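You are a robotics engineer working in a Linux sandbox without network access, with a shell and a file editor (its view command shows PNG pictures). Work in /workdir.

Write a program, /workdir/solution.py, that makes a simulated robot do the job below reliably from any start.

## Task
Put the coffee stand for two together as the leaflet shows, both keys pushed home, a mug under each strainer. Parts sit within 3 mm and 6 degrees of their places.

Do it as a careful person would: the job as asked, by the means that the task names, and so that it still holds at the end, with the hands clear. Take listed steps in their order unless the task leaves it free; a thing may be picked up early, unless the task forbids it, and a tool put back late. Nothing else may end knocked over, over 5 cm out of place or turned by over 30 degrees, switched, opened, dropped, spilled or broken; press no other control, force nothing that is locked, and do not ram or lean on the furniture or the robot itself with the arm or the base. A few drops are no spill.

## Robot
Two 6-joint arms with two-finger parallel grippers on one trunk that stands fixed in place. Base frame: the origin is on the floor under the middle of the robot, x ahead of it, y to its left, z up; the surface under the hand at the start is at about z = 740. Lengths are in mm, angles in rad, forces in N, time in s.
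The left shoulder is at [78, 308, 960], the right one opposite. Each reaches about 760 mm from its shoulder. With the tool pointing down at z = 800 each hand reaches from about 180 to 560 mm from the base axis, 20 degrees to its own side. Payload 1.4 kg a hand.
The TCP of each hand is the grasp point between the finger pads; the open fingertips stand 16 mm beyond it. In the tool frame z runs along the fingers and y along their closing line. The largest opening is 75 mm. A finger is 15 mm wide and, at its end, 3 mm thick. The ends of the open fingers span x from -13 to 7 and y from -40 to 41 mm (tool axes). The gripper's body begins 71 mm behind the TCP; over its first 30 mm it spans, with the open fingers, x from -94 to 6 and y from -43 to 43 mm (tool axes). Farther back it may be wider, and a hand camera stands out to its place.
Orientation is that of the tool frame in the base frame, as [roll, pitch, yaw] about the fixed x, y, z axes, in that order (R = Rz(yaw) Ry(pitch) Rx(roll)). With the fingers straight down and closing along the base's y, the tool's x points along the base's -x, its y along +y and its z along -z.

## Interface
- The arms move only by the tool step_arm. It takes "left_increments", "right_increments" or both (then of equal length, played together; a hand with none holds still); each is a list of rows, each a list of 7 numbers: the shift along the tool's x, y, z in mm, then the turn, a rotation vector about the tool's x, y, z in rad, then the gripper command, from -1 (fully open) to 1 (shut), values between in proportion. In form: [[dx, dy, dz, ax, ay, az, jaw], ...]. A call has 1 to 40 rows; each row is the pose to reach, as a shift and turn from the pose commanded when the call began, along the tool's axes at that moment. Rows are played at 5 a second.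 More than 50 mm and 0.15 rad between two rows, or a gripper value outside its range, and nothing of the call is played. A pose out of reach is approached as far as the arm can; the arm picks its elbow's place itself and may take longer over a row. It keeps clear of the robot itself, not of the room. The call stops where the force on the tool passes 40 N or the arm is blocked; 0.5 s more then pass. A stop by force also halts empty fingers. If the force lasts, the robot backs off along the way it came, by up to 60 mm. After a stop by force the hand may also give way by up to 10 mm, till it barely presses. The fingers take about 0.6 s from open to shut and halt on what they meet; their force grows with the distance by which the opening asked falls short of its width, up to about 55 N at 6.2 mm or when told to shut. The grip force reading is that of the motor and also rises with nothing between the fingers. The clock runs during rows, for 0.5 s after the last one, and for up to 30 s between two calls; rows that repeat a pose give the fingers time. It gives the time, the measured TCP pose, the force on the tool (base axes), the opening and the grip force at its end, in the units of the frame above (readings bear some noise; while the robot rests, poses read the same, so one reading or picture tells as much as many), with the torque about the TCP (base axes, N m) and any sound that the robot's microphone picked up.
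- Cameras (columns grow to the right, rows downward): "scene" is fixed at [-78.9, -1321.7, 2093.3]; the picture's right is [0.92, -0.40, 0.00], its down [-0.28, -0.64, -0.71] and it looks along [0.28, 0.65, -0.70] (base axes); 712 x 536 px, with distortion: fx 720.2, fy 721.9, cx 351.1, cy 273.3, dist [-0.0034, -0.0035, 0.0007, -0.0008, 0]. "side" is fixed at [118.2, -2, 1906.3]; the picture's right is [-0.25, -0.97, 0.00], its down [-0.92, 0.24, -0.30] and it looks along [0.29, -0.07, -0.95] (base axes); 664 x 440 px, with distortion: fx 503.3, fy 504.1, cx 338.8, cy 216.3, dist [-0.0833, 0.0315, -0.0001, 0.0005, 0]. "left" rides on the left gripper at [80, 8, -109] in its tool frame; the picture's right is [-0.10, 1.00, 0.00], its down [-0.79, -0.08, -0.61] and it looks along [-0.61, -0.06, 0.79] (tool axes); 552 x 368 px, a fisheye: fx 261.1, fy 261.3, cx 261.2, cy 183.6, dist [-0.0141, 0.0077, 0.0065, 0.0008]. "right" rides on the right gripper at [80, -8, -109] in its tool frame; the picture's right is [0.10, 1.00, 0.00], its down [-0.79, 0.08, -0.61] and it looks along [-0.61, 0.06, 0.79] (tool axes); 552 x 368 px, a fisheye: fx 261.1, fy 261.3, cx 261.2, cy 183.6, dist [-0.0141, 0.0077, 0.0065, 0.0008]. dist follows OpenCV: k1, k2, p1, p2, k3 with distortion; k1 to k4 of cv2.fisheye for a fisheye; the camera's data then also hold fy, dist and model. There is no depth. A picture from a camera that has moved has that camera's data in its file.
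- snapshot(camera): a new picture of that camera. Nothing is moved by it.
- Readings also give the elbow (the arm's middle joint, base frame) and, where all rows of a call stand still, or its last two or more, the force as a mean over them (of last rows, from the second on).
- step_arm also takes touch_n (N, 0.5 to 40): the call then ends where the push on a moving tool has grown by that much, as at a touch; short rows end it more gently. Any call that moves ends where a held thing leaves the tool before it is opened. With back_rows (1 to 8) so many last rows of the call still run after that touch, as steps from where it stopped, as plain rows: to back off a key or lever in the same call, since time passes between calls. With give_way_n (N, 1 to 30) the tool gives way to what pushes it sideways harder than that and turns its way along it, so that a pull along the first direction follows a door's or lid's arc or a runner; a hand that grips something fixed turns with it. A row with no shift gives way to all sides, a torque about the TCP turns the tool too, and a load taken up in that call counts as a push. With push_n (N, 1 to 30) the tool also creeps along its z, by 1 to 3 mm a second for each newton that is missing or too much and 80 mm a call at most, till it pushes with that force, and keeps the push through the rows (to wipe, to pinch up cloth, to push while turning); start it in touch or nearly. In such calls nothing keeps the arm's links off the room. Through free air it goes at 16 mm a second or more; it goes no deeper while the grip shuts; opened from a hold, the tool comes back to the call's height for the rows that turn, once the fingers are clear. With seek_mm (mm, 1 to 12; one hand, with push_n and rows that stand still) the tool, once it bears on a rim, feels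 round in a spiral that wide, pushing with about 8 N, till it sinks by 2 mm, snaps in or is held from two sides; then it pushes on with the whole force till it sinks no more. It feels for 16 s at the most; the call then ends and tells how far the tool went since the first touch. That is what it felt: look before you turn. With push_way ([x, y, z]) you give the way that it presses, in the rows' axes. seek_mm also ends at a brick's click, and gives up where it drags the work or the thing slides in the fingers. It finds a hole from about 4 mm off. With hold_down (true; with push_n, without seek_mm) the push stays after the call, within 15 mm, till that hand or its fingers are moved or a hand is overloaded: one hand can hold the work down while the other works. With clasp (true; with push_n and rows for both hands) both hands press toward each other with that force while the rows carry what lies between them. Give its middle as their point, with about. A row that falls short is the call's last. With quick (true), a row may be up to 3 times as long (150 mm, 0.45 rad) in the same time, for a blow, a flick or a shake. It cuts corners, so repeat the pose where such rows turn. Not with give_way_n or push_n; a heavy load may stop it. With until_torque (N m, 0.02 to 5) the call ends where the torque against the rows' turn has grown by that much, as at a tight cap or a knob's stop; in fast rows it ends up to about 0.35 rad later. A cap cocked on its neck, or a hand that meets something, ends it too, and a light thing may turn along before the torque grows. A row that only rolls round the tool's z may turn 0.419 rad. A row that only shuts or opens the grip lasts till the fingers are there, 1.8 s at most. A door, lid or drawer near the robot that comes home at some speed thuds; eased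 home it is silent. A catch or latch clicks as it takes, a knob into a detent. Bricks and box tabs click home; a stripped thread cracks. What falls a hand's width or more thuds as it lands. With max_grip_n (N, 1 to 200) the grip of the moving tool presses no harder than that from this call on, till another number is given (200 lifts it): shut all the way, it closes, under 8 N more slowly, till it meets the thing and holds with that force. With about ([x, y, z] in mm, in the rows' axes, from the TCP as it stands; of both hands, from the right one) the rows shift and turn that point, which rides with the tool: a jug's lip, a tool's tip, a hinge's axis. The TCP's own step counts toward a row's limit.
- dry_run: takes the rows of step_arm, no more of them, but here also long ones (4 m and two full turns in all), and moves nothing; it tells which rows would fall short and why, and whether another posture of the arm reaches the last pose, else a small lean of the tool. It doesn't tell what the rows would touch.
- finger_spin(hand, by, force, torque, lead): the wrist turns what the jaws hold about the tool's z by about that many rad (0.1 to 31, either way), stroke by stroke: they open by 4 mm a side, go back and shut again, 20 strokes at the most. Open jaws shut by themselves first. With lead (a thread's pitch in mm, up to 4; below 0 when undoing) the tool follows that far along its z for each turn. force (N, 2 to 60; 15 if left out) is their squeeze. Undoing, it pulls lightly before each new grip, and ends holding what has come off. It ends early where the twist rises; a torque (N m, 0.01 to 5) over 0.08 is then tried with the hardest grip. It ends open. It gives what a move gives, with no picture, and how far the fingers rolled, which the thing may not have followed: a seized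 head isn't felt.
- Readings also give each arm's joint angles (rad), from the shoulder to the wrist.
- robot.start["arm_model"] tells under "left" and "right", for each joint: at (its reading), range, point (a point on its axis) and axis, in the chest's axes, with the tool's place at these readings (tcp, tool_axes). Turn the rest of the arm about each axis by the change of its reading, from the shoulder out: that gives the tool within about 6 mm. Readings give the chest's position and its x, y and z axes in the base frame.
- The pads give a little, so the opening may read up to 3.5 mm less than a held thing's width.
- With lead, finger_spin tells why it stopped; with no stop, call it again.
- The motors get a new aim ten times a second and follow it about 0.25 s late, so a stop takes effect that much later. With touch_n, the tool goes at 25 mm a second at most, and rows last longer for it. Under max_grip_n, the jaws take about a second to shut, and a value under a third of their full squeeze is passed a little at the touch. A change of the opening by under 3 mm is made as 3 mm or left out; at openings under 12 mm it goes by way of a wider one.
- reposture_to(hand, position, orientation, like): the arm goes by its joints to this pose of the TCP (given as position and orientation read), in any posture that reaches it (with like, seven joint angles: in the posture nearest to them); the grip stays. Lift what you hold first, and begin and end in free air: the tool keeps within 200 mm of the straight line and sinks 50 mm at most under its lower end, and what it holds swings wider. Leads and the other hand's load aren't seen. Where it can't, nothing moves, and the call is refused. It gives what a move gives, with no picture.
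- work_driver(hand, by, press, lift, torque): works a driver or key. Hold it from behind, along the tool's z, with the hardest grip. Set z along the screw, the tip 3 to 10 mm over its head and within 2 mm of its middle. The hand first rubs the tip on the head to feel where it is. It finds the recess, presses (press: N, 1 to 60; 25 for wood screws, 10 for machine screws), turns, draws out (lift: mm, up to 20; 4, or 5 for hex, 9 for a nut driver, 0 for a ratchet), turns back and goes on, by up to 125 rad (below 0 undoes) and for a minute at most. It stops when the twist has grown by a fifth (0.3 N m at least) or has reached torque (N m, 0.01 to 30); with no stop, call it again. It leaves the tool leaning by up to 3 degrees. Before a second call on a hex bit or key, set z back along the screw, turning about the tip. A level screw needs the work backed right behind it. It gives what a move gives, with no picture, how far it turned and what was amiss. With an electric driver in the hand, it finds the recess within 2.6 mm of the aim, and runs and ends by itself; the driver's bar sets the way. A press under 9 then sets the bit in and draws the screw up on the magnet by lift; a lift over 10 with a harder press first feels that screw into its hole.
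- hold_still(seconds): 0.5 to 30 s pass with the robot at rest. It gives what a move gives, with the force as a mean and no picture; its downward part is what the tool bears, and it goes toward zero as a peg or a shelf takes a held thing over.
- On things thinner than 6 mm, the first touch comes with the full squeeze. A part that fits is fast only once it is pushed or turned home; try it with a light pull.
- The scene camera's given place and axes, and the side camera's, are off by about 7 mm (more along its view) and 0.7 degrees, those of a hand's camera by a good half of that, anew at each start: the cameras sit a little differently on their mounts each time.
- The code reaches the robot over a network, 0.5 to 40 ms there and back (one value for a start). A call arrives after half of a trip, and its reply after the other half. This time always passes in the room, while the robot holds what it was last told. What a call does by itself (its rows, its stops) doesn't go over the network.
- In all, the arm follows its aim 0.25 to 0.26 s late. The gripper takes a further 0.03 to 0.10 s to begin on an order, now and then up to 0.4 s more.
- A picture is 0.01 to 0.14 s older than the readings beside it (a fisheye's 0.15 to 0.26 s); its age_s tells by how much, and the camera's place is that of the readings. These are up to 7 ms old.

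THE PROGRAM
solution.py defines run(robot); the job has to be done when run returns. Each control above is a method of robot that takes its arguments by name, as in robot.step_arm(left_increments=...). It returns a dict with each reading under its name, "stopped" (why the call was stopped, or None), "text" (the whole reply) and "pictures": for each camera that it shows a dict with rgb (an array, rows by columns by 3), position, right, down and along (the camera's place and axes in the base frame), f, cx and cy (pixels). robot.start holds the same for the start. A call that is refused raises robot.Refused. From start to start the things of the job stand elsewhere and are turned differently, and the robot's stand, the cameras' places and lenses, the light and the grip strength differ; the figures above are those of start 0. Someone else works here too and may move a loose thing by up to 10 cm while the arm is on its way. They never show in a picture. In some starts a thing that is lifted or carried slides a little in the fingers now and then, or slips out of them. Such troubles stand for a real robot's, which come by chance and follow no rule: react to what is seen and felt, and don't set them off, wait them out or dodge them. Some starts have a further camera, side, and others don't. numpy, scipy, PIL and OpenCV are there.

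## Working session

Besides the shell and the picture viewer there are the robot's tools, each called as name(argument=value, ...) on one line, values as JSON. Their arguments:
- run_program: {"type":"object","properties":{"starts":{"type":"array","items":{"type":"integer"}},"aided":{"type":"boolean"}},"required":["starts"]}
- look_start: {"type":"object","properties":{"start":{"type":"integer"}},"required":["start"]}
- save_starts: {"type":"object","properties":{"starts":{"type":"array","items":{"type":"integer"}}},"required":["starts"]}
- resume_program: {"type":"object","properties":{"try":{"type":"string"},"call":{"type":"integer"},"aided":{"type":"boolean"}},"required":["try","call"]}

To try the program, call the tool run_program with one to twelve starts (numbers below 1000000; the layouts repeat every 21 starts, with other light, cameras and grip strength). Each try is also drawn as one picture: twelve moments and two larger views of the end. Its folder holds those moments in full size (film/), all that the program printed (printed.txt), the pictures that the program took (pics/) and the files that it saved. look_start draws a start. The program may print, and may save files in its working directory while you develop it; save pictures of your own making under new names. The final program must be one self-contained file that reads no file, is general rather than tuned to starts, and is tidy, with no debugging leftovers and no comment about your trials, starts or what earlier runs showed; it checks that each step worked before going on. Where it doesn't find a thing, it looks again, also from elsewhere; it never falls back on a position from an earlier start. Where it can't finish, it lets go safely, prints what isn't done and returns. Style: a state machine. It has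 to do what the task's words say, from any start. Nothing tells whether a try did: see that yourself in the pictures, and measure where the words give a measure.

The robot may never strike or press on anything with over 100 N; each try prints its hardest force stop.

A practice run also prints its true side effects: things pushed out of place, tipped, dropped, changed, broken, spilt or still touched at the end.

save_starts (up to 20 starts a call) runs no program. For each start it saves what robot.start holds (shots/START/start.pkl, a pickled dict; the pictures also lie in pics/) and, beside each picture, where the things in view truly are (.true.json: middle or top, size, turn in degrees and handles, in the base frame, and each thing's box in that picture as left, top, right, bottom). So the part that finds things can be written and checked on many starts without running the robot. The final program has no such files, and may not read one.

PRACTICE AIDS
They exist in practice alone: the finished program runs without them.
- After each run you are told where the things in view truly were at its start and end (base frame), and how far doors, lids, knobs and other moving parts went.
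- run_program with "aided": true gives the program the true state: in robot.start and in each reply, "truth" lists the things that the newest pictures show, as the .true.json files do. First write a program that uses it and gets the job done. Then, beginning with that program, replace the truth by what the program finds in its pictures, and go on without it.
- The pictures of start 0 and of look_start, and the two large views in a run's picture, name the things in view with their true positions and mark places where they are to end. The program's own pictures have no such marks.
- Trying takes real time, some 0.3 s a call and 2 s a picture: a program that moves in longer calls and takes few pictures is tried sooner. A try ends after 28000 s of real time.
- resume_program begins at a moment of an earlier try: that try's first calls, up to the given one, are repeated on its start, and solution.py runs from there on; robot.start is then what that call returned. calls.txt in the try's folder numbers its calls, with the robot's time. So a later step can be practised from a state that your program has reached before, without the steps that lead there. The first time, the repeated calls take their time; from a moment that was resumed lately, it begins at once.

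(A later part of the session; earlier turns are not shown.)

```bash
cd /workdir; cat src/c_belief.py src/d_view.py
```

```text
# ------------------------------------------------------------------------------------------ what is believed

class Belief:
    """A Kalman filter over small corrections to poses and to the arms' joint readings."""

    def __init__(self):
        self.mean, self.covariance = np.zeros(0), np.zeros((0, 0))

    def claim(self, sigmas):
        slots = np.arange(len(sigmas)) + len(self.mean)
        self.mean, self.covariance = np.pad(self.mean, (0, len(slots))), np.pad(self.covariance, (0, len(slots)))
        self.covariance[slots, slots] = np.square(sigmas)
        return slots

    def fade(self, slots, kept, covariance):
        """Keeps only a share of what is known about these slots; the rest is drawn anew."""
        self.mean[slots] *= kept
        self.covariance[slots] *= np.reshape(kept, (-1, 1))
        self.covariance[:, slots] *= kept
        self.covariance[np.ix_(slots, slots)] += (1 - np.square(kept)) * covariance

    def about(self, rows):
        return rows @ self.covariance @ rows.T

    def learn(self, rows, information, pull, floor):
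        """Takes in a measurement of rows @ (truth - mean), in information form, that is no surer than floor."""
        link = self.covariance @ rows.T
        gain = link @ np.linalg.inv(np.eye(len(rows)) + information @ (rows @ link + floor))
        self.mean += gain @ pull
        self.covariance -= gain @ information @ link.T
        self.covariance = (self.covariance + self.covariance.T) / 2


def pivoted(placed, pivot, sigmas):
    """The covariance of a pose's twist, from sigmas that go by its parent's axes and turn it about its pivot."""
    change = adjoint(inverse(placed) @ pose(carry(placed, [pivot])[0]))
    return change @ np.diag(np.square(sigmas)) @ change.T


class Frame:
    """An uncertain pose, relative to a parent or (with none) to the base frame."""

    def __init__(self, belief, local, sigmas, parent=None):
        self.belief, self.slots = belief, belief.claim(np.zeros(6))
        self.put(local, sigmas, parent)

    def put(self, local, sigmas, parent=None, pivot=(0, 0, 0)):
        self.anchor, self.parent = local, parent
        self.belief.fade(self.slots, 0.0, pivoted(local, pivot, sigmas))

    def shake(self, sigmas, pivot=(0, 0, 0)):
        """Allows for the frame's having moved a little."""
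        self.belief.covariance[np.ix_(self.slots, self.slots)] += pivoted(self.local, pivot, sigmas)

    def rename(self, step):
        """Moves the frame within its thing, keeping what is known of it."""
        change = np.eye(len(self.belief.mean))
        change[np.ix_(self.slots, self.slots)] = adjoint(inverse(step))
        self.anchor, self.belief.mean[self.slots] = self.local @ step, 0
        self.belief.covariance = change @ self.belief.covariance @ change.T

    @property
    def local(self):
        return self.anchor @ from_twist(self.belief.mean[self.slots])

    @property
    def pose(self):
        return self.parent.pose @ self.local if self.parent else self.local

    def jacobian(self):
        rows = self.parent.jacobian() if self.parent else np.zeros((6, len(self.belief.mean)))
        rows[:, self.slots] += adjoint(self.pose)
        return rows


class Linkage:
    """Where a tool truly is, given its readings: the arm's foot and joints are off, sag and have some play."""
    PLAY = np.radians([0.12, 0.12, 0.12, 0.2, 0.25, 0.25])

    def __init__(self, belief, hand, angles):
        self.belief, self.hand, self.angles = belief, hand, angles
        self.foot = Frame(belief, pose(WAIST[hand]), spread((9, 7, 5), 0.5))
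        self.offset = belief.claim(np.radians([0.7, 0.7, 0.7, 2.5, 2.5, 2.5]))
        self.sag = belief.claim(np.radians([0.01, 0.1, 0.15, 0.6, 0.6, 0.6]))
        self.play = belief.claim(self.PLAY)
        belief.mean[self.sag] = np.radians([0, 0.05, 0.05, 0.8, 1.1, 0.5])
        self.load = (0.0, np.zeros(3))

    def moved_to(self, angles):
        travel = np.abs(angles - self.angles)
        self.belief.fade(self.play, np.exp(-(travel + travel.mean()) / 0.5), np.diag(self.PLAY ** 2))
        self.angles = angles

    def torques(self, angles):
        tool, points, directions = forward(self.hand, angles)
        return gravity_torques(points, directions, tool, (self.load[0], carry(tool, [self.load[1]])[0]))

    def slack(self, angles):
        mean = self.belief.mean
        return mean[self.offset] + mean[self.play] + mean[self.sag] * self.torques(angles)

    @property
    def true_angles(self):
        return self.angles + self.slack(self.angles)

    @property
    def stance(self):
        return self.foot.pose @ pose(-WAIST[self.hand])

    @property
    def pose(self):
        return self.stance @ forward(self.hand, self.true_angles)[0]

    def reach(self, tools):
        """The true joint angles for these poses of the tool, and the room that their readings have to the limits."""
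        return backward(self.hand, inverse(self.stance) @ tools, self.belief.mean[self.offset])

    def reading_at(self, angles):
        """The pose that is read, and to be commanded, where the joints truly have these angles."""
        return forward(self.hand, angles - self.slack(angles))[0]

    def jacobian(self):
        _, points, directions = forward(self.hand, self.true_angles)
        screws = adjoint(self.stance) @ np.c_[np.cross(points, directions), directions].T
        rows = self.foot.jacobian()
        rows[:, self.offset] = rows[:, self.play] = screws
        rows[:, self.sag] = screws * self.torques(self.angles)
        return rows


# ------------------------------------------------------------------------------------------------- pictures

def camera_pose(picture):
    axes = np.array([picture["right"], picture["down"], picture["along"]], float).T
    return pose(picture["position"], Rotation.from_matrix(axes).as_matrix())


def opponent(rgb):
    """Brightness, red against green and green against blue."""
    return np.asarray(rgb, np.float32) @ np.float32([[1 / 3, 1, 0], [1 / 3, -1, 1], [1 / 3, 0, -1]])


CELL = 6
PLAN = np.stack(np.meshgrid(np.arange(-60, 1000, CELL), np.arange(-1000, 1000, CELL), indexing="ij"), -1)


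def cells(points):
    """The row and column of the plan at which each point lies."""
    return np.int32(((points[..., :2] - PLAN[0, 0]) / CELL + 0.5).clip(0, np.subtract(PLAN.shape[:2], 1)))


class View:
    """A picture, with its lens and the frame of its camera."""
    DIRECTIONS = 8

    def __init__(self, picture, frame):
        self.rgb, self.frame = np.ascontiguousarray(picture["rgb"], np.uint8), frame
        self.fisheye = "fisheye" in str(picture.get("model"))
        self.focus = np.array([picture["f"], picture.get("fy", picture["f"])])
        self.centre = np.array([picture["cx"], picture["cy"]])
        self.lens = np.r_[picture.get("dist", []), np.zeros(5)][:5]
        self.size = np.array(self.rgb.shape[1::-1])
        self.edge_maps = {}

    def pixels(self, points):
        """Where points, given in the camera's frame, show."""
        if self.fisheye:
            radius = np.maximum(np.hypot(points[..., X], points[..., Y]), 1e-6)
            angle = np.minimum(np.arctan2(radius, points[..., Z]), 1.5)
            bent = angle * np.polyval([*self.lens[3::-1], 1], angle ** 2)
            return points[..., :2] * (bent / radius)[..., None] * self.focus + self.centre
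        k1, k2, p1, p2, k3 = self.lens
        x, y = np.moveaxis((points[..., :2] / np.maximum(points[..., 2:], 1)).clip(-1.2, 1.2), -1, 0)
        square = x * x + y * y
        gain = np.polyval([k3, k2, k1, 1], square)
        bent = [x * gain + 2 * p1 * x * y + p2 * (square + 2 * x * x),
                y * gain + 2 * p2 * x * y + p1 * (square + 2 * y * y)]
        return np.stack(bent, -1) * self.focus + self.centre

    def shows(self, pixels):
        inside = ((pixels > 4) & (pixels < self.size - 5)).all(-1)
        return inside & (length((pixels - self.centre) / self.focus) < 1.05)

    def pick(self, maps, layer, pixels):
        columns, rows = np.moveaxis((pixels + 0.5).clip(0, self.size - 1).astype(np.int32), -1, 0)
        return maps[layer, rows, columns]

    @cached_property
    def smooth(self):
        return cv2.GaussianBlur(self.rgb.astype(np.float32), (0, 0), 0.6)

    def from_above(self, image, height):
        """An image of the picture's size, laid out over the plan of the table as it shows at this height."""
        pixels = self.pixels(carry(inverse(self.frame.pose), np.c_[PLAN.reshape(-1, 2), np.full(PLAN.size // 2, height)]))
        pixels[~self.shows(pixels)] = -9
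        return cv2.remap(image, pixels.astype(np.float32).reshape(PLAN.shape), None, cv2.INTER_LINEAR)

    @cached_property
    def likeness(self):
        """For each colour, how likely each pixel is to be of it. The table's own colour serves as the measure."""
        shades = opponent(np.log(self.smooth + 8))
        samples, table = self.from_above(shades, TABLE).reshape(-1, 3), np.float32([4.6, 0.16, 0.31])
        for width in (0.14, 0.08, 0.05):
            near = length((samples - table) * [0.12, 1, 1]) < width
            table = np.median(samples[near], 0) if near.sum() > 100 else table
        layers = []
        for glare, shade, scatter in COLOURS.values():
            scale = np.float32([0.35, scatter, scatter])
            offsets, line = (shades - table - np.float32(glare)) / scale, np.subtract(shade, glare, dtype="f") / scale
            offsets -= (offsets @ line / (line @ line)).clip(0, 1)[..., None] * line
            layers.append((1 + (offsets ** 2).sum(-1) / 4) ** -4)
        return dict(zip(COLOURS, layers / (np.sum(layers, 0) + 0.02)))

    def edge_map(self, reach):
        """For each direction, how clearly an edge that faces this way passes within reach of each pixel."""
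        if reach not in self.edge_maps:
            kernel = np.ones((reach, reach))
            self.edge_maps[reach] = np.array([cv2.GaussianBlur(cv2.dilate(layer, kernel), (0, 0), reach / 2)
                                              for layer in self.edge_strengths])
        return self.edge_maps[reach]

    @cached_property
    def edge_strengths(self):
        shades = opponent(np.log(cv2.GaussianBlur(self.smooth, (0, 0), 0.8) + 25)) * np.float32([1, 1.6, 1.1])
        dx, dy = cv2.Sobel(shades, -1, 1, 0) / 8, cv2.Sobel(shades, -1, 0, 1) / 8
        xx, xy, yy = (dx * dx).sum(2), (dx * dy).sum(2), (dy * dy).sum(2)
        layers = []
        for angle in np.arange(self.DIRECTIONS) * np.pi / self.DIRECTIONS:
            cos, sin = float(np.cos(angle)), float(np.sin(angle))
            across = np.maximum(xx * cos ** 2 + 2 * xy * cos * sin + yy * sin ** 2, 0)
            power = np.maximum(np.sqrt(across) - 1.5 * np.sqrt(np.maximum(xx + yy - across, 0)), 0) ** 2
            layers.append(power / (power + 0.035 ** 2))
        return layers

    def direction(self, normals):
        angle = np.arctan2(normals[..., Y], normals[..., X])
        return np.round(angle * self.DIRECTIONS / np.pi).astype(np.int32) % self.DIRECTIONS

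    def nearest_edges(self, pixels, normals, sigma):
        """How far along each normal the likeliest edge lies, and how much it counts."""
        steps = np.arange(-2 * sigma - 2, 2 * sigma + 2.01, 0.5)
        sideways = np.multiply.outer([-1, 0, 1], normals[:, ::-1] * [1, -1])
        spots = (pixels + sideways)[:, :, None] + steps[:, None] * normals[:, None]
        profile = np.mean([cv2.remap(self.smooth, line.astype(np.float32), None, cv2.INTER_LINEAR,
                                     borderMode=cv2.BORDER_REPLICATE) for line in spots], 0)
        change = profile[:, 2:] - profile[:, :-2]
        slope = length(opponent(change) * [1, 1.2, 1])
        contrast = length(opponent(change / (profile[:, 1:-1] + 25)) * [1, 1.6, 1.1])[:, 1:-1]
        before, here, after = slope[:, :-2], slope[:, 1:-1], slope[:, 2:]
        offsets = steps[2:-2] + (0.25 * (before - after) / np.minimum(before - 2 * here + after, -1e-6)).clip(-0.3, 0.3)
        weights = (here > before) * (here >= after) * contrast ** 2 / (contrast ** 2 + 0.06 ** 2)
        weights *= np.exp(-0.5 * (offsets / sigma) ** 2)
        best = np.arange(len(pixels)), weights.argmax(1)
        return offsets[best], weights[best]

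    def project(self, edges, relative):
        """The pixels of edge points at these poses in the camera's frame, with the edges' outward normals."""
        pixels = self.pixels(carry(relative, edges.points))
        along = self.pixels(carry(relative, edges.points + edges.steps)) - pixels
        outward = self.pixels(carry(relative, edges.points + 0.3 * (edges.first + edges.second))) - pixels
        normals = unit(along[..., ::-1] * [1, -1])
        return pixels, normals * np.where((normals * outward).sum(-1) < 0, -1, 1)[..., None], length(along)


def facing(edges, relative):
    """Which edge points are on the silhouette, and which on creases that face the camera."""
    sight = unit(inverse(relative)[..., None, :3, 3] - edges.points)
    first, second = (sight * edges.first).sum(-1), (sight * edges.second).sum(-1)
    return (first > 0) != (second > 0), (np.minimum(first, second) > 0.12) & ((edges.first * edges.second).sum(1) < 0.5)


class Blockers:
    """What may stand between a camera and a thing: shapes at their poses, and balls."""

    def __init__(self, shapes, balls):
        self.shapes, self.balls = shapes, balls

    def hide(self, eye, points):
        hidden = self.near_lines(eye, points, self.balls).any(1)
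        for shape, placed in self.shapes:
            bound = np.c_[carry(placed, [shape.middle]), shape.radius + 1]
            near = np.flatnonzero(self.near_lines(eye, points, bound)[:, 0] & ~hidden)
            if len(near):
                into = inverse(placed)
                hidden[near] = shape.hides(carry(into, [eye])[0], carry(into, points[near]), 0.5)
        return hidden

    @staticmethod
    def near_lines(eye, points, balls):
        lines, centres = points - eye, balls[:, :3] - eye
        squares, products = (lines ** 2).sum(1)[:, None], lines @ centres.T
        share = (products / squares).clip(0, 1)
        return (centres ** 2).sum(1) - 2 * share * products + share ** 2 * squares < balls[:, 3] ** 2


def visible_edges(view, shape, relative, blockers, spacing):
    """The edge points of a shape that show in the view, some pixels apart."""
    edges = shape.edges[np.logical_or(*facing(shape.edges, relative))]
    pixels, _, steps = view.project(edges, relative)
    run = np.cumsum(steps) / spacing
    edges = edges[view.shows(pixels) & (np.floor(run) > np.floor(run - steps / spacing))]
    edges = edges[~shape.hides(inverse(relative)[:3, 3], edges.points, -0.3)]
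    camera = view.frame.pose
    return edges[~blockers.hide(camera[:3, 3], carry(camera @ relative, edges.points))]


def pixel_rates(view, points, relative):
    """How the points' pixels change with a twist of their frame."""
    placed = carry(relative, points)
    rates = np.stack([view.pixels(placed + 0.1 * axis) - view.pixels(placed) for axis in relative[:3, :3].T], 2) * 10
    return np.concatenate([rates, np.cross(points[:, None], rates)], 2)


def search(view, edges, relative, covariance):
    """The twist within the covariance that lays the edges best on the picture's, found from coarse to fine."""
    if len(edges) < 8:
        return np.zeros(6)
    values, vectors = np.linalg.eigh(covariance)
    scale = vectors * np.sqrt(values.clip(0))
    edges = edges[::len(edges) // 110 + 1]
    stray = np.sqrt(np.mean((pixel_rates(view, edges.points, relative) @ scale) ** 2) * 12)
    seeds = np.zeros((1, 6))
    if stray < 1.2:
        return seeds[0]
    directions = view.direction(view.project(edges, relative)[1])
    weights = np.where(facing(edges, relative)[0], 1, 0.5)
    rounds = [(9, 1.2, int(min(8000, 20 * stray ** 2)))] * bool(stray > 5)
    for reach, width, count in rounds + [(5, min(1.2, 5 / stray), 900), (3, min(0.6, 2 / stray), 600)]:
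        draws = seeds[np.arange(count) % len(seeds)] + RANDOM.normal(size=(count, 6)) * width
        pixels = view.pixels(carry(relative @ from_twist(draws @ scale.T), edges.points))
        found = np.where(view.shows(pixels), view.pick(view.edge_map(reach), directions, pixels), 0.2)
        scores = found @ weights / weights.sum() - 0.003 * (draws ** 2).sum(1)
        seeds = draws[np.argsort(-scores)[:30]]
    return scale @ seeds[0]


@dataclass
class Fit:
    """The likeliest twist of a thing, what the edges alone say of it, and how well and at how many points they fit."""
    twist: np.ndarray
    information: np.ndarray
    pull: np.ndarray
    quality: float
    points: int


def fit_edges(view, shape, relative, covariance, blockers, twist):
    """Draws a shape's edges onto the picture's, by Gauss-Newton steps from a twist. Its outline may swell a bit."""
    prior = np.linalg.inv(covariance + np.diag(spread(0.05, 0.02) ** 2))
    for step, sigma in enumerate((2.5, 1.8, 1.3, 1.0, 1.0)):
        placed = relative @ from_twist(twist)
        if step in (0, 3):
            edges = visible_edges(view, shape, placed, blockers, 3)
            silhouette = facing(edges, placed)[0]
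        if len(edges) < 8:
            return Fit(twist, np.zeros((6, 6)), np.zeros(6), 0, len(edges))
        pixels, normals, _ = view.project(edges, placed)
        offsets, found = view.nearest_edges(pixels, normals, sigma)
        weights = found * np.where(silhouette, 1, 0.5) / sigma ** 2
        rows = np.c_[np.einsum("ni,nij->nj", normals, pixel_rates(view, edges.points, placed)), silhouette]
        normal, pull = rows.T @ (rows * weights[:, None]), rows.T @ (weights * offsets)
        swell = normal[:6, 6] / (normal[6, 6] + 1 / 0.3 ** 2)
        information, pull = normal[:6, :6] - np.outer(swell, normal[6, :6]), pull[:6] - swell * pull[6]
        pull = pull + information @ twist
        twist = np.linalg.solve(information + prior, pull)
    return Fit(twist, information, pull, np.average(found, weights=np.where(silhouette, 1, 0.3)), len(edges))


def sightings(view, shape, rests, area, unexplained):
    """The likeliest poses, well apart, of a shape that rests in one of these ways within an area of the plan."""
    likeness = view.likeness[shape.colour] * unexplained
    stride = 1 + (shape.radius > 100) + (shape.radius > 200)
    poses = []
    for rest in rests:
        middle = carry(rest, shape.body).mean(0)
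        weight = cv2.GaussianBlur(view.from_above(likeness, TABLE + middle[Z]), (0, 0), shape.radius / 3 / CELL)
        weight = (weight * area)[::stride, ::stride].ravel()
        spots = PLAN[::stride, ::stride].reshape(-1, 2)[np.argsort(-weight)[:min(1500 // len(rests), (weight > 0.06).sum())]]
        turned = turn(Z, np.arange(0, 360, 6 if stride > 1 else 15)) @ shift(*-middle[:2]) @ rest
        poses.append(flat(shift(*spots.T, TABLE)[:, None] @ turned))
    poses = np.concatenate(poses)
    relative = inverse(view.frame.pose) @ poses
    colour = view.pick(likeness[None], 0, view.pixels(carry(relative, shape.body))).mean(1)
    best = np.argsort(-colour)[:min(3000, (colour > 0.15).sum())]
    if not len(best):
        return []
    edges = shape.edges[np.logical_or(*facing(shape.edges, relative[best[:300:10]])).any(0)]
    edges = edges[::len(edges) // 220 + 1]
    pixels, normals, steps = view.project(edges, relative[best])
    weights = facing(edges, relative[best])[0] * (steps + 1e-3)
    found = view.pick(view.edge_map(5), view.direction(normals), pixels)
    scores = colour[best] + 1.5 * (found * weights).sum(1) / (weights.sum(1) + 1e-9)
    left, chosen = poses[best[np.argsort(-scores)]], []
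    while len(left) and len(chosen) < 8:
        chosen.append(left[0])
        distance, angle = apart(left[0] @ pose(shape.middle), left @ pose(shape.middle))
        left = left[(distance > 8 + shape.radius / 6) | (angle > 100)]
    return chosen
```

```bash
cd /workdir; cat src/e_world.py src/f_parts.py
```

```text
# ---------------------------------------------------------------------------------------------------- world

class Thing:
    """A part of the stand or a fixture. Its status: missing, fixed, loose, held or fitted."""

    def __init__(self, name, shape, belief):
        self.name, self.shape, self.kind, self.status = name, shape, KINDS.get(name), "missing"
        self.frame, self.confirmed, self.looks = Frame(belief, pose(), np.zeros(6)), False, 0
        self.hints = []  # poses near which it may well be when it is missing

    def put(self, status, local, sigmas, parent=None):
        self.status = status
        self.frame.put(local, sigmas, parent, self.shape.middle)

    @property
    def pose(self):
        return self.frame.pose

    @property
    def points(self):
        return carry(self.pose, self.shape.skin[:, :3])

    def lose(self, *hints):
        self.hints, self.status = list(hints), "missing"


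class Limb:
    """What is known of one arm: its linkage, its camera, its fingers and what they hold."""

    def __init__(self, belief, hand, reply):
        self.hand, self.held, self.grasp = hand, None, None
        self.linkage = Linkage(belief, hand, np.zeros(6))
        self.fingers = [Thing("finger", shape, belief) for shape in FINGERS]
        self.read(reply)
        mount = inverse(self.reading) @ camera_pose(reply["pictures"][hand])
        self.camera = Frame(belief, mount, spread((3.5, 2.5, 4.5), 0.4), self.linkage)

    def read(self, reply):
        axes = Rotation.from_euler("xyz", reply[self.hand + "_orientation"]).as_matrix()
        self.reading = pose(reply[self.hand + "_position"], axes)
        self.gap = reply[self.hand + "_finger_gap"]
        self.force = np.array(reply[self.hand + "_contact_force"])
        self.linkage.moved_to(backward(self.hand, self.reading)[0])
        for side, finger in zip(SIDES, self.fingers):
            finger.put("fixed", shift(y=side * self.gap / 2), spread(0.15, 0.1), self.linkage)

    @property
    def pose(self):
        return self.linkage.pose

    def unload(self):
        self.held, self.linkage.load = None, (0.0, np.zeros(3))

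    def hand_and_load(self):
        load = [place_balls(self.held.frame.local, self.held.shape.skin)] if self.held else []
        return loft(hand_balls(self.hand, self.gap), *load)

    def balls(self):
        linkage = self.linkage
        return place_balls(linkage.stance, arm_balls(self.hand, linkage.true_angles, hand_balls(self.hand, self.gap)))


GOOD_FIT = 0.45
WITHIN_REACH = np.any([length(PLAN - waist[:2]) < 840 for waist in WAIST.values()], 0)
FIT_FLOOR = np.diag(spread(0.2, 0.15) ** 2)


class World:
    """The things and the arms as they are believed to be, and how pictures correct that."""

    def __init__(self, reply):
        self.belief = Belief()
        self.limbs = {hand: Limb(self.belief, hand, reply) for hand in HANDS}
        self.cameras = {hand: limb.camera for hand, limb in self.limbs.items()}
        for name, picture in reply["pictures"].items():
            if name not in HANDS:
                self.cameras[name] = Frame(self.belief, camera_pose(picture), spread((4, 4, 7), 0.5))
        self.things, self.table = [], np.zeros(PLAN.shape[:2], np.uint8)

    def read(self, reply):
        for limb in self.limbs.values():
            limb.read(reply)

    def add(self, name, shape):
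        self.things.append(Thing(name, shape, self.belief))
        return self.things[-1]

    def present(self):
        return [thing for thing in self.things if thing.status != "missing"]

    def named(self, name):
        return [thing for thing in self.things if thing.name == name]

    def holder(self, part):
        return next((limb for limb in self.limbs.values() if limb.held is part), None)

    def add_fixtures(self):
        """Turns the base's frame to the back, and adds the rests that the board, crest and strainers came on."""
        base, crest, strainers = self.named("base")[0], self.named("crest")[0], self.named("strainer")
        if (base.pose[:3, 3] - [60, 0, 0]) @ base.pose[:3, Y] < 0:
            base.frame.rename(turn(Z, 180))
        base.status = self.named("leaflet")[0].status = "fixed"
        self.add("battens", BATTENS).put("fixed", pose(), np.zeros(6), base.frame)
        first, second = (part.pose[:3, 3] for part in strainers)
        rack = pose((first + second) / 2 - [0, 0, 27], rotation(Z, np.arctan2(*(second - first)[1::-1])))
        for name, shape, placed, parts in (("rack", RACK, rack, strainers), ("holder", HOLDER, crest.pose @ shift(z=-4), [crest])):
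            fixture = self.add(name, shape)
            fixture.put("fixed", placed, spread((4, 4, 0.5), (0.2, 0.2, 1.5)))
            for part in parts:
                part.put("loose", inverse(placed) @ part.pose, spread((1.5, 1.5, 0.5), (1, 1, 3)), fixture.frame)

    def guess_strainer(self):
        """The strainers come side by side, so the one that is found tells where to look for the other."""
        for found, other in itertools.permutations(self.named("strainer")):
            if found.status == "loose" and other.status == "missing" and not self.named("rack"):
                other.hints = list(found.pose @ shift(ENDS * 95))

    def hold(self, limb, part, grasp):
        """Notes that a hand has shut on a part, which lines that up with the pads."""
        if self.holder(part):
            self.holder(part).unload()
        astray = to_twist(inverse(limb.pose) @ part.pose @ grasp.tools)
        local = from_twist(astray * [1, 0, 1, 0, 1, 0]) @ inverse(grasp.tools)
        limb.held, limb.grasp, limb.linkage.load = part, grasp, (part.kind.mass, carry(local, [part.shape.middle])[0])
        part.put("held", local, spread(0.5, 1.5), limb.linkage)

    def loosen(self, part, share=1.0):
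        """Allows for a part's having slid or turned between the pads."""
        part.frame.shake(share * spread((3, 0.7, 3), (2, 5, 2)), inverse(part.frame.local)[:3, 3])

    def in_plain_sight(self, view, thing):
        """Whether most of a thing's outline should show in a view."""
        relative = inverse(view.frame.pose) @ thing.pose
        outline = thing.shape.edges[facing(thing.shape.edges, relative)[0]]
        shown = visible_edges(view, thing.shape, relative, self.blockers(view.frame)(thing), 0.05)
        return facing(shown, relative)[0].sum() > 0.5 * len(outline)

    def judge(self, view, thing, fit):
        """Confirms a loose thing that fits from near by. One that doesn't fit is doubted, and then given up."""
        close = view.fisheye and apart(thing.pose, view.frame.pose)[0] < 330 + thing.shape.radius
        if fit.quality < GOOD_FIT:
            if (close or not view.fisheye) and thing.kind and self.in_plain_sight(view, thing):
                if close or not thing.confirmed:
                    thing.lose(thing.pose)
                thing.confirmed, thing.looks = False, 0
        elif close and not thing.confirmed and fit.points > 20:
            if merit(view, thing.shape, thing.pose, fit, self.blockers(view.frame)(thing), 1) < 0.25:
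                thing.lose()
            else:
                thing.confirmed = not thing.kind or self.turn_right(view, thing) > 4

    def lift(self, part):
        """How far a part has to rise to be clear of what it rests on or in."""
        raised = part.status == "loose" and part.name == "board" and part.pose[Z, 3] > TABLE + 100
        return 55 if raised else {"strainer": 88, "crest": 30}.get(part.name, 24)

    def stops(self, part):
        """Where a part can be put down for a while: a strainer in the rack, others on free spots of the table."""
        others = [thing for thing in self.present() if thing is not part and thing.status != "held"]
        if part.name == "strainer":
            stops = flat(self.named("rack")[0].pose @ shift(ENDS * 47.5, 0, 27)[:, None] @ ALL_ROUND)
            scene = Scene([thing for thing in others if thing.name != "rack"])
            return stops[scene.clearance(place_balls(stops, part.shape.skin)).min(1) > 4]
        if part.name == "crest":
            return flat(pose())[:0]
        free = self.table.copy()
        for corners in [carry(thing.pose, thing.shape.corners) for thing in others] + TRUNK.solids:
            cv2.fillConvexPoly(free, cv2.convexHull(cells(corners)[:, ::-1].copy()), 0)
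        room = cv2.distanceTransform(free, cv2.DIST_L2, 5) * CELL
        rest = part.kind.rests[0]
        rest = shift(*-carry(rest, [part.shape.middle])[0, :2]) @ rest
        near = np.min([length(PLAN - waist[:2]) for waist in WAIST.values()], 0) < 540
        spots = RANDOM.permutation(PLAN[(room > 40) & near])[:8000]
        stops = shift(*spots.T, TABLE) @ turn(Z, RANDOM.uniform(0, 360, len(spots))) @ rest
        rows, columns = cells(carry(stops, part.shape.skin[::3, :3])).T
        return stops[room[rows, columns].min(0) > 28][:260]

    def blockers(self, camera):
        """Everything that can hide something from a camera frame, as a function of the thing that is looked at."""
        solids, balls = self.present(), []
        extra = []
        for limb in self.limbs.values():
            if camera is limb.camera:
                solids += limb.fingers
                extra.append((PALM, limb.pose))
                balls.append(limb.balls()[-14:-3])
            else:
                balls.append(limb.balls() + [0, 0, 0, 3])
        placed = {thing: (thing.shape, thing.pose) for thing in solids}
        return lambda target: Blockers([item for thing, item in placed.items() if thing is not target] + extra,
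                                       loft(*balls))

    def relative(self, view, thing):
        """A thing's pose in the camera's frame, and how a twist of it there depends on the belief."""
        placed = thing.pose
        rows = adjoint(inverse(placed)) @ (thing.frame.jacobian() - view.frame.jacobian())
        return inverse(view.frame.pose) @ placed, rows

    def observe(self, view, things):
        """Fits these things to a picture and learns from it. Gives the fits of those that should show."""
        before = self.belief.mean.copy(), self.belief.covariance.copy()
        for _ in range(3):
            blockers, camera = self.blockers(view.frame), inverse(view.frame.pose)
            shown = {thing: visible_edges(view, thing.shape, camera @ thing.pose, blockers(thing), 3)
                     for thing in things}
            shown = {thing: edges for thing, edges in sorted(shown.items(), key=lambda item: -len(item[1]))
                     if len(edges) >= 12}
            resting = {thing: edges for thing, edges in shown.items() if thing.status != "held"}
            guessed = self.align(view, resting)
            blockers = self.blockers(view.frame)
            fits = {thing: self.measure(view, thing, blockers(thing)) for thing in shown}
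            agreeing = sum(fits[thing].points for thing in resting if fits[thing].quality > GOOD_FIT)
            if not guessed or agreeing > 0.5 * sum(map(len, resting.values())):
                return fits
            self.belief.mean, self.belief.covariance = (values.copy() for values in before)
        return {}

    def align(self, view, shown):
        """Where the camera's pose is still rough, matches all things at once. Tells whether it did."""
        if not shown:
            return False
        anchor = min(shown, key=lambda thing: np.trace(self.belief.about(self.relative(view, thing)[1])[:3, :3]))
        relative, rows = self.relative(view, anchor)
        edges = Edges.joined([edges.moved(inverse(anchor.pose) @ thing.pose) for thing, edges in shown.items()])
        rates, covariance = pixel_rates(view, edges.points, relative).reshape(-1, 6), self.belief.about(rows)
        normal = rates.T @ rates / len(edges)
        if np.trace(normal @ covariance) < 4 ** 2:
            return False
        self.belief.learn(rows, normal, normal @ search(view, edges, relative, covariance), FIT_FLOOR)
        return True

    def measure(self, view, thing, blockers):
        relative, rows = self.relative(view, thing)
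        covariance = self.belief.about(rows) + FIT_FLOOR
        start = search(view, visible_edges(view, thing.shape, relative, blockers, 3), relative, covariance)
        fit = fit_edges(view, thing.shape, relative, covariance, blockers, start)
        if fit.quality > GOOD_FIT:
            self.belief.learn(rows, fit.information, fit.pull, FIT_FLOOR)
        return fit

    def map_table(self, view):
        """Adds what the view shows of the table's top, within the arms' reach, to the plan of it."""
        wood = (view.from_above(view.likeness["table"], TABLE) > 0.45) & WITHIN_REACH
        wood = cv2.morphologyEx(np.uint8(wood), cv2.MORPH_OPEN, np.ones((9, 9))) | self.table
        if wood.any():
            self.table = cv2.fillConvexPoly(wood, cv2.convexHull(cv2.findNonZero(wood)), 1)

    def unexplained(self, view):
        """The pixels that no known thing accounts for."""
        mask = np.ones(view.rgb.shape[:2], np.uint8)
        solids = [carry(thing.pose, corners) for thing in self.present()
                  for corners in thing.shape.solids[:thing.shape.clear]]
        for limb in self.limbs.values():
            if view.frame is limb.camera:
                solids += [carry(finger.pose, corners) for finger in limb.fingers for corners in finger.shape.solids]
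            else:
                solids += [ball[:3] + (ball[3] + 10) * np.r_[np.eye(3), -np.eye(3)] for ball in limb.balls()]
        for corners in solids + TRUNK.solids * (not view.fisheye):
            pixels = view.pixels(carry(inverse(view.frame.pose), corners))
            if view.shows(pixels).any():
                cv2.fillConvexPoly(mask, cv2.convexHull(pixels.round().astype(np.int32)), 0)
        return mask

    def find(self, view, thing, rests, least):
        """Searches a picture for a missing thing, and takes it as found where a sighting has the least merit."""
        shape, blockers, mask = thing.shape, self.blockers(view.frame)(thing), self.unexplained(view)
        play = spread((5, 5, 5), (1, 1, 6)) if thing.name in ("board", "leaflet") else spread((5, 5, 0.4), (0.2, 0.2, 6))
        best = least, None, None, None
        for placed in sightings(view, shape, rests, self.table, mask):
            placed, fit = settle(view, shape, placed, play, blockers)
            if fit.quality > GOOD_FIT:
                worth = merit(view, shape, placed, fit, blockers, mask) * grounding(view, shape, placed, blockers)
                best = max(best, (worth, placed, fit, play * [12, 12, 1, 1, 1, 1]), key=lambda entry: entry[0])
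        for hint in thing.hints if view.fisheye else ():
            placed, fit = settle(view, shape, hint, spread((7, 7, 3), (4, 4, 8)), blockers)
            if fit.quality > GOOD_FIT and fit.points > 30 and not self.taken(thing, placed):
                worth = 0.8 * merit(view, shape, placed, fit, blockers, 1)
                best = max(best, (worth, placed, fit, spread((9, 9, 3), 4)), key=lambda entry: entry[0])
        _, placed, fit, sigmas = best
        if fit:
            thing.put("loose", placed, sigmas)
            self.belief.learn(self.relative(view, thing)[1], fit.information, np.zeros(6), FIT_FLOOR)
            thing.confirmed, thing.looks = False, 0

    def taken(self, thing, placed):
        """Whether another thing of the same kind is known to be at a pose."""
        return any(other.name == thing.name and apart(other.pose, placed)[0] < 15 for other in self.present())

    def turn_right(self, view, thing):
        """Turns a thing to that one of its lookalike poses which a picture bears out best. Tells by how much."""
        blockers, turns = self.blockers(view.frame)(thing), thing.kind.lookalikes
        relative = inverse(view.frame.pose) @ thing.pose
        support = []
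        for placed in relative @ turns:
            edges = visible_edges(view, thing.shape, placed, blockers, 0.3)
            pixels, normals, steps = view.project(edges, placed)
            support.append(steps @ (view.pick(view.edge_map(3), view.direction(normals), pixels) - 0.4))
        best = np.argmax(support)
        others = np.array(support)[apart(turns[best], turns)[1] > 20]
        if apart(turns[best], pose())[1] > 7:
            thing.put(thing.status, thing.frame.local @ turns[best], spread((3, 3, 1), (0.5, 0.5, 4)), thing.frame.parent)
            self.measure(view, thing, blockers)
        return support[best] - others.max(initial=-np.inf)


def settle(view, shape, placed, sigmas, blockers):
    """Fits a shape near a pose, without learning from it."""
    relative, covariance = inverse(view.frame.pose) @ placed, pivoted(placed, shape.middle, sigmas)
    start = search(view, visible_edges(view, shape, relative, blockers, 3), relative, covariance)
    fit = fit_edges(view, shape, relative, covariance, blockers, start)
    return placed @ from_twist(fit.twist), fit


def merit(view, shape, placed, fit, blockers, unexplained):
    """How strongly a view bears out a fitted shape, by its edges and its colour."""
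    camera, points = view.frame.pose, carry(placed, shape.body)
    pixels = view.pixels(carry(inverse(camera), points))
    seen = view.shows(pixels) & ~blockers.hide(camera[:3, 3], points)
    if not seen.any():
        return 0
    colour = view.pick((view.likeness[shape.colour] * unexplained)[None], 0, pixels[seen]).mean()
    return np.sqrt(seen.mean()) * fit.quality * min(1, colour / 0.6)


def grounding(view, shape, placed, blockers):
    """How much of the table's colour shows round a shape's outline."""
    relative = inverse(view.frame.pose) @ placed
    edges = visible_edges(view, shape, relative, blockers, 3)
    outline, normals, _ = view.project(edges[facing(edges, relative)[0]], relative)
    ground = view.likeness["table"] + view.likeness["teak"] * (shape is STRAINER)
    return min(1, 0.2 + view.pick(ground[None], 0, outline + 5 * normals).mean() / 0.35) if len(outline) else 0


# ---------------------------------------------------------------------------------------------------- parts

@dataclass
class Grasps:
    """Poses of the tool in a part's frame. Each has the width that it holds, the opening to come with, a cost,
    and for each of the EXITS whether the open hand gets clear of the part that way."""
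    tools: np.ndarray
    widths: np.ndarray
    openings: np.ndarray
    costs: np.ndarray
    exits: np.ndarray

    def __getitem__(self, chosen):
        return Grasps(*(values[chosen] for values in vars(self).values()))

    def __add__(self, other):
        return Grasps(*map(np.concatenate, zip(vars(self).values(), vars(other).values())))

    def __len__(self):
        return len(self.tools)


EXITS = np.array([rotation(Y, np.radians(angle))[:, Z] * -way for way in (58, 38) for angle in (0, 35, 70, -35)])


def pinches(frames, width, opening, cost=0.0, depths=(0,), tilts=np.arange(0, 360, 5)):
    """Grasps that close along the y axes of some frames, from all round, with their middles so far along the pads."""
    tilt, roll, depth = grid(tilts, (0, 180), depths)
    tools = flat(flat(frames)[:, None] @ (turn(Y, tilt) @ turn(Z, roll) @ shift(1.5, 0, -depth)))
    costs = np.add.outer(np.broadcast_to(cost, len(flat(frames))), 0.06 * (depth - min(depths))).ravel()
    ones = np.ones(len(tools))
    return Grasps(tools, width * ones, opening * ones, costs, np.ones((len(tools), len(EXITS)), bool))


@dataclass(eq=False)
class Kind:
    """A kind of part."""
    name: str
    shape: Shape
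    mass: float              # in kg
    rests: np.ndarray        # how it may lie over the table's top; the usual way comes first
    twins: np.ndarray        # the turns that leave it the same
    lookalikes: np.ndarray   # the turns that leave it nearly the same
    entry: tuple             # where it sets out for its seat, in its own frame
    engagement: float        # how far it still has to go when it meets the seat's rim
    candidates: Grasps
    snug: bool = False       # whether its seat guides it
    host: str = "base"       # the part that its seat goes by
    short: float = 0         # how far from home the fingers have to leave it

    @cached_property
    def grasps(self):
        """The candidates whose open hand can come in clear of the part."""
        def clear(grasps, offset, least):
            balls = place_balls(grasps.tools @ pose(offset), hand_balls("left", grasps.openings))
            room = self.shape.distance(balls[..., :3]) - balls[..., 3]
            return (room.min(1) > least) & (room[:, len(FINGER_BALLS):].min(1) > 8)

        kept = []
        for some in np.array_split(np.arange(len(self.candidates)), len(self.candidates) // 500 + 1):
            grasps = self.candidates[some]
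            grasps = grasps[clear(grasps, (0, 0, 0), 1.8)]
            for index, way in enumerate(EXITS):
                for share, least in ((1, 10), (0.2, 1.8), (0.5, 1.8)):
                    left = np.flatnonzero(grasps.exits[:, index])
                    grasps.exits[left, index] = clear(grasps[left], share * way, least)
            kept.append(grasps[grasps.exits.any(1)])
        return sum(kept[1:], kept[0])


ALL_ROUND = turn(Z, np.arange(0, 360, 15))
BOTH_WAYS = turn(Z, [0, 180])
CROSSWISE = turn(Z, 90)
FROM_ABOVE = np.arange(120, 241, 5)
POST_HOLDS = np.arange(40, 190, 24)
ENDS = np.array(SIDES)
SAME = pose()[None]
ANY_WAY = turn(Z, np.arange(0, 360, 5))
KINDS = {kind.name: kind for kind in (
    Kind("dish", DISH, 0.06, rests=SAME, twins=ALL_ROUND, lookalikes=SAME, entry=(0, 0, 22), engagement=5,
         candidates=pinches(shift(z=14) @ ALL_ROUND[:12], 70, 75, 0, (8, 11))
         + pinches(ALL_ROUND @ shift(0, 33, 13), 4, 26, 1.5, (10,), FROM_ABOVE)),
    Kind("mug", MUG, 0.08, rests=SAME, twins=SAME, lookalikes=ANY_WAY, entry=(0, 0, 30), engagement=12,
         candidates=pinches(shift(z=[38, 50])[:, None] @ ALL_ROUND[:12], 55, 73)
         + pinches(ALL_ROUND @ shift(0, 26, 56), 4, 26, 1.5, (6,), FROM_ABOVE)),
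    Kind("post", POST, 0.12, rests=shift(z=9) @ turn(Y, [-90]), twins=BOTH_WAYS,
         lookalikes=shift(z=[0, 215]) @ turn(X, [0, 180]), entry=(0, 0, 36), engagement=20,
         candidates=pinches(shift(z=POST_HOLDS), 50, 68, np.abs(POST_HOLDS - 112) / 120, (10, 13))
         + pinches(shift(z=POST_HOLDS) @ CROSSWISE, 18, 45, np.abs(POST_HOLDS - 112) / 120), snug=True),
    Kind("board", BOARD, 0.18, rests=shift(z=[0, 12]), twins=SAME, lookalikes=BOTH_WAYS, entry=(0, 0, 55), engagement=39,
         candidates=pinches(shift(z=7) @ CROSSWISE, 40, 60, 0, (4, 8, 13))
         + pinches(shift(ENDS * 125.5, 0, 7) @ CROSSWISE, 65, 75, 1.5, (4, 8, 13))
         + pinches(shift(*grid(ENDS * CUP_X, ENDS * 46, [7])), 18, 42, 1.5, (4, 8, 13)), snug=True),
    Kind("key", KEY, 0.01, rests=SAME, twins=SAME, lookalikes=BOTH_WAYS, entry=(-34, 0, 0), engagement=20,
         candidates=pinches(shift([-16, -20], 0, 12), 18, 36, [0, 0.2], (6, 10))
         + pinches(shift(-16, 0, 12) @ turn(Z, [-42, 42]), 24, 42, 1.5, (6, 10))
         + pinches(shift(z=5) @ CROSSWISE, 48, 66, 2, (12, 14))
         + pinches(shift(4, 0, 7), 8, 28, 0.7, (10, 13)), snug=True, host="post", short=12),
    Kind("crest", CREST, 0.02, rests=shift(z=[4]), twins=BOTH_WAYS, lookalikes=SAME, entry=(0, 0, 30), engagement=16,
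         candidates=pinches(shift([0, -20, 20, -32, 32], 0, [54, 48, 48, 34, 34]), 8, 30, [0, 0.2, 0.2, 0.5, 0.5], (0, 7)),
         snug=True, host="board"),
    Kind("strainer", STRAINER, 0.03, rests=shift(z=[27]), twins=SAME, lookalikes=ANY_WAY, entry=(0, 0, 88), engagement=40,
         candidates=pinches(shift(0, [-60, -72], 84)[:, None] @ turn(Y, np.arange(0, 180, 10)) @ CROSSWISE, 12, 36, 0,
                            (6,), np.arange(0, 360, 10)), host="board"))}

# In the frame of a key's seat: pinches of its head against the tenon, with the fingertips just over its blade.
KEY_PINCHES = pinches(shift(-10, 0, 21) @ CROSSWISE, 28, 66, 0, (10.5,), np.arange(100, 261, 10))
KEY_PINCHES = KEY_PINCHES[KEY_PINCHES.tools[:, Z, X] < 0.7]
KEY_PINCHES.costs += 2 * (1 + KEY_PINCHES.tools[:, Z, Z]) + 2 * KEY_PINCHES.tools[:, Z, X].clip(0)

# The leaflet's steps: each part's seat in the frame of the base, whose y axis points to the back.
FOOT, SHELF = 13.0, 222.0
STEPS = (
    ("dish", shift(ENDS * CUP_X, 0, 28)),
    ("mug", shift(ENDS * CUP_X, 0, 32) @ turn(Z, -90)),
    ("post", shift(ENDS * POST_X, 0, FOOT)),
    ("board", shift(z=[SHELF - 14])),
    ("key", BOTH_WAYS @ shift(2 - POST_X, 0, SHELF)),
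    ("crest", shift(0, [CREST_Y], SHELF - 16)),
    ("strainer", shift(ENDS * CUP_X, 0, SHELF - 75)))
```

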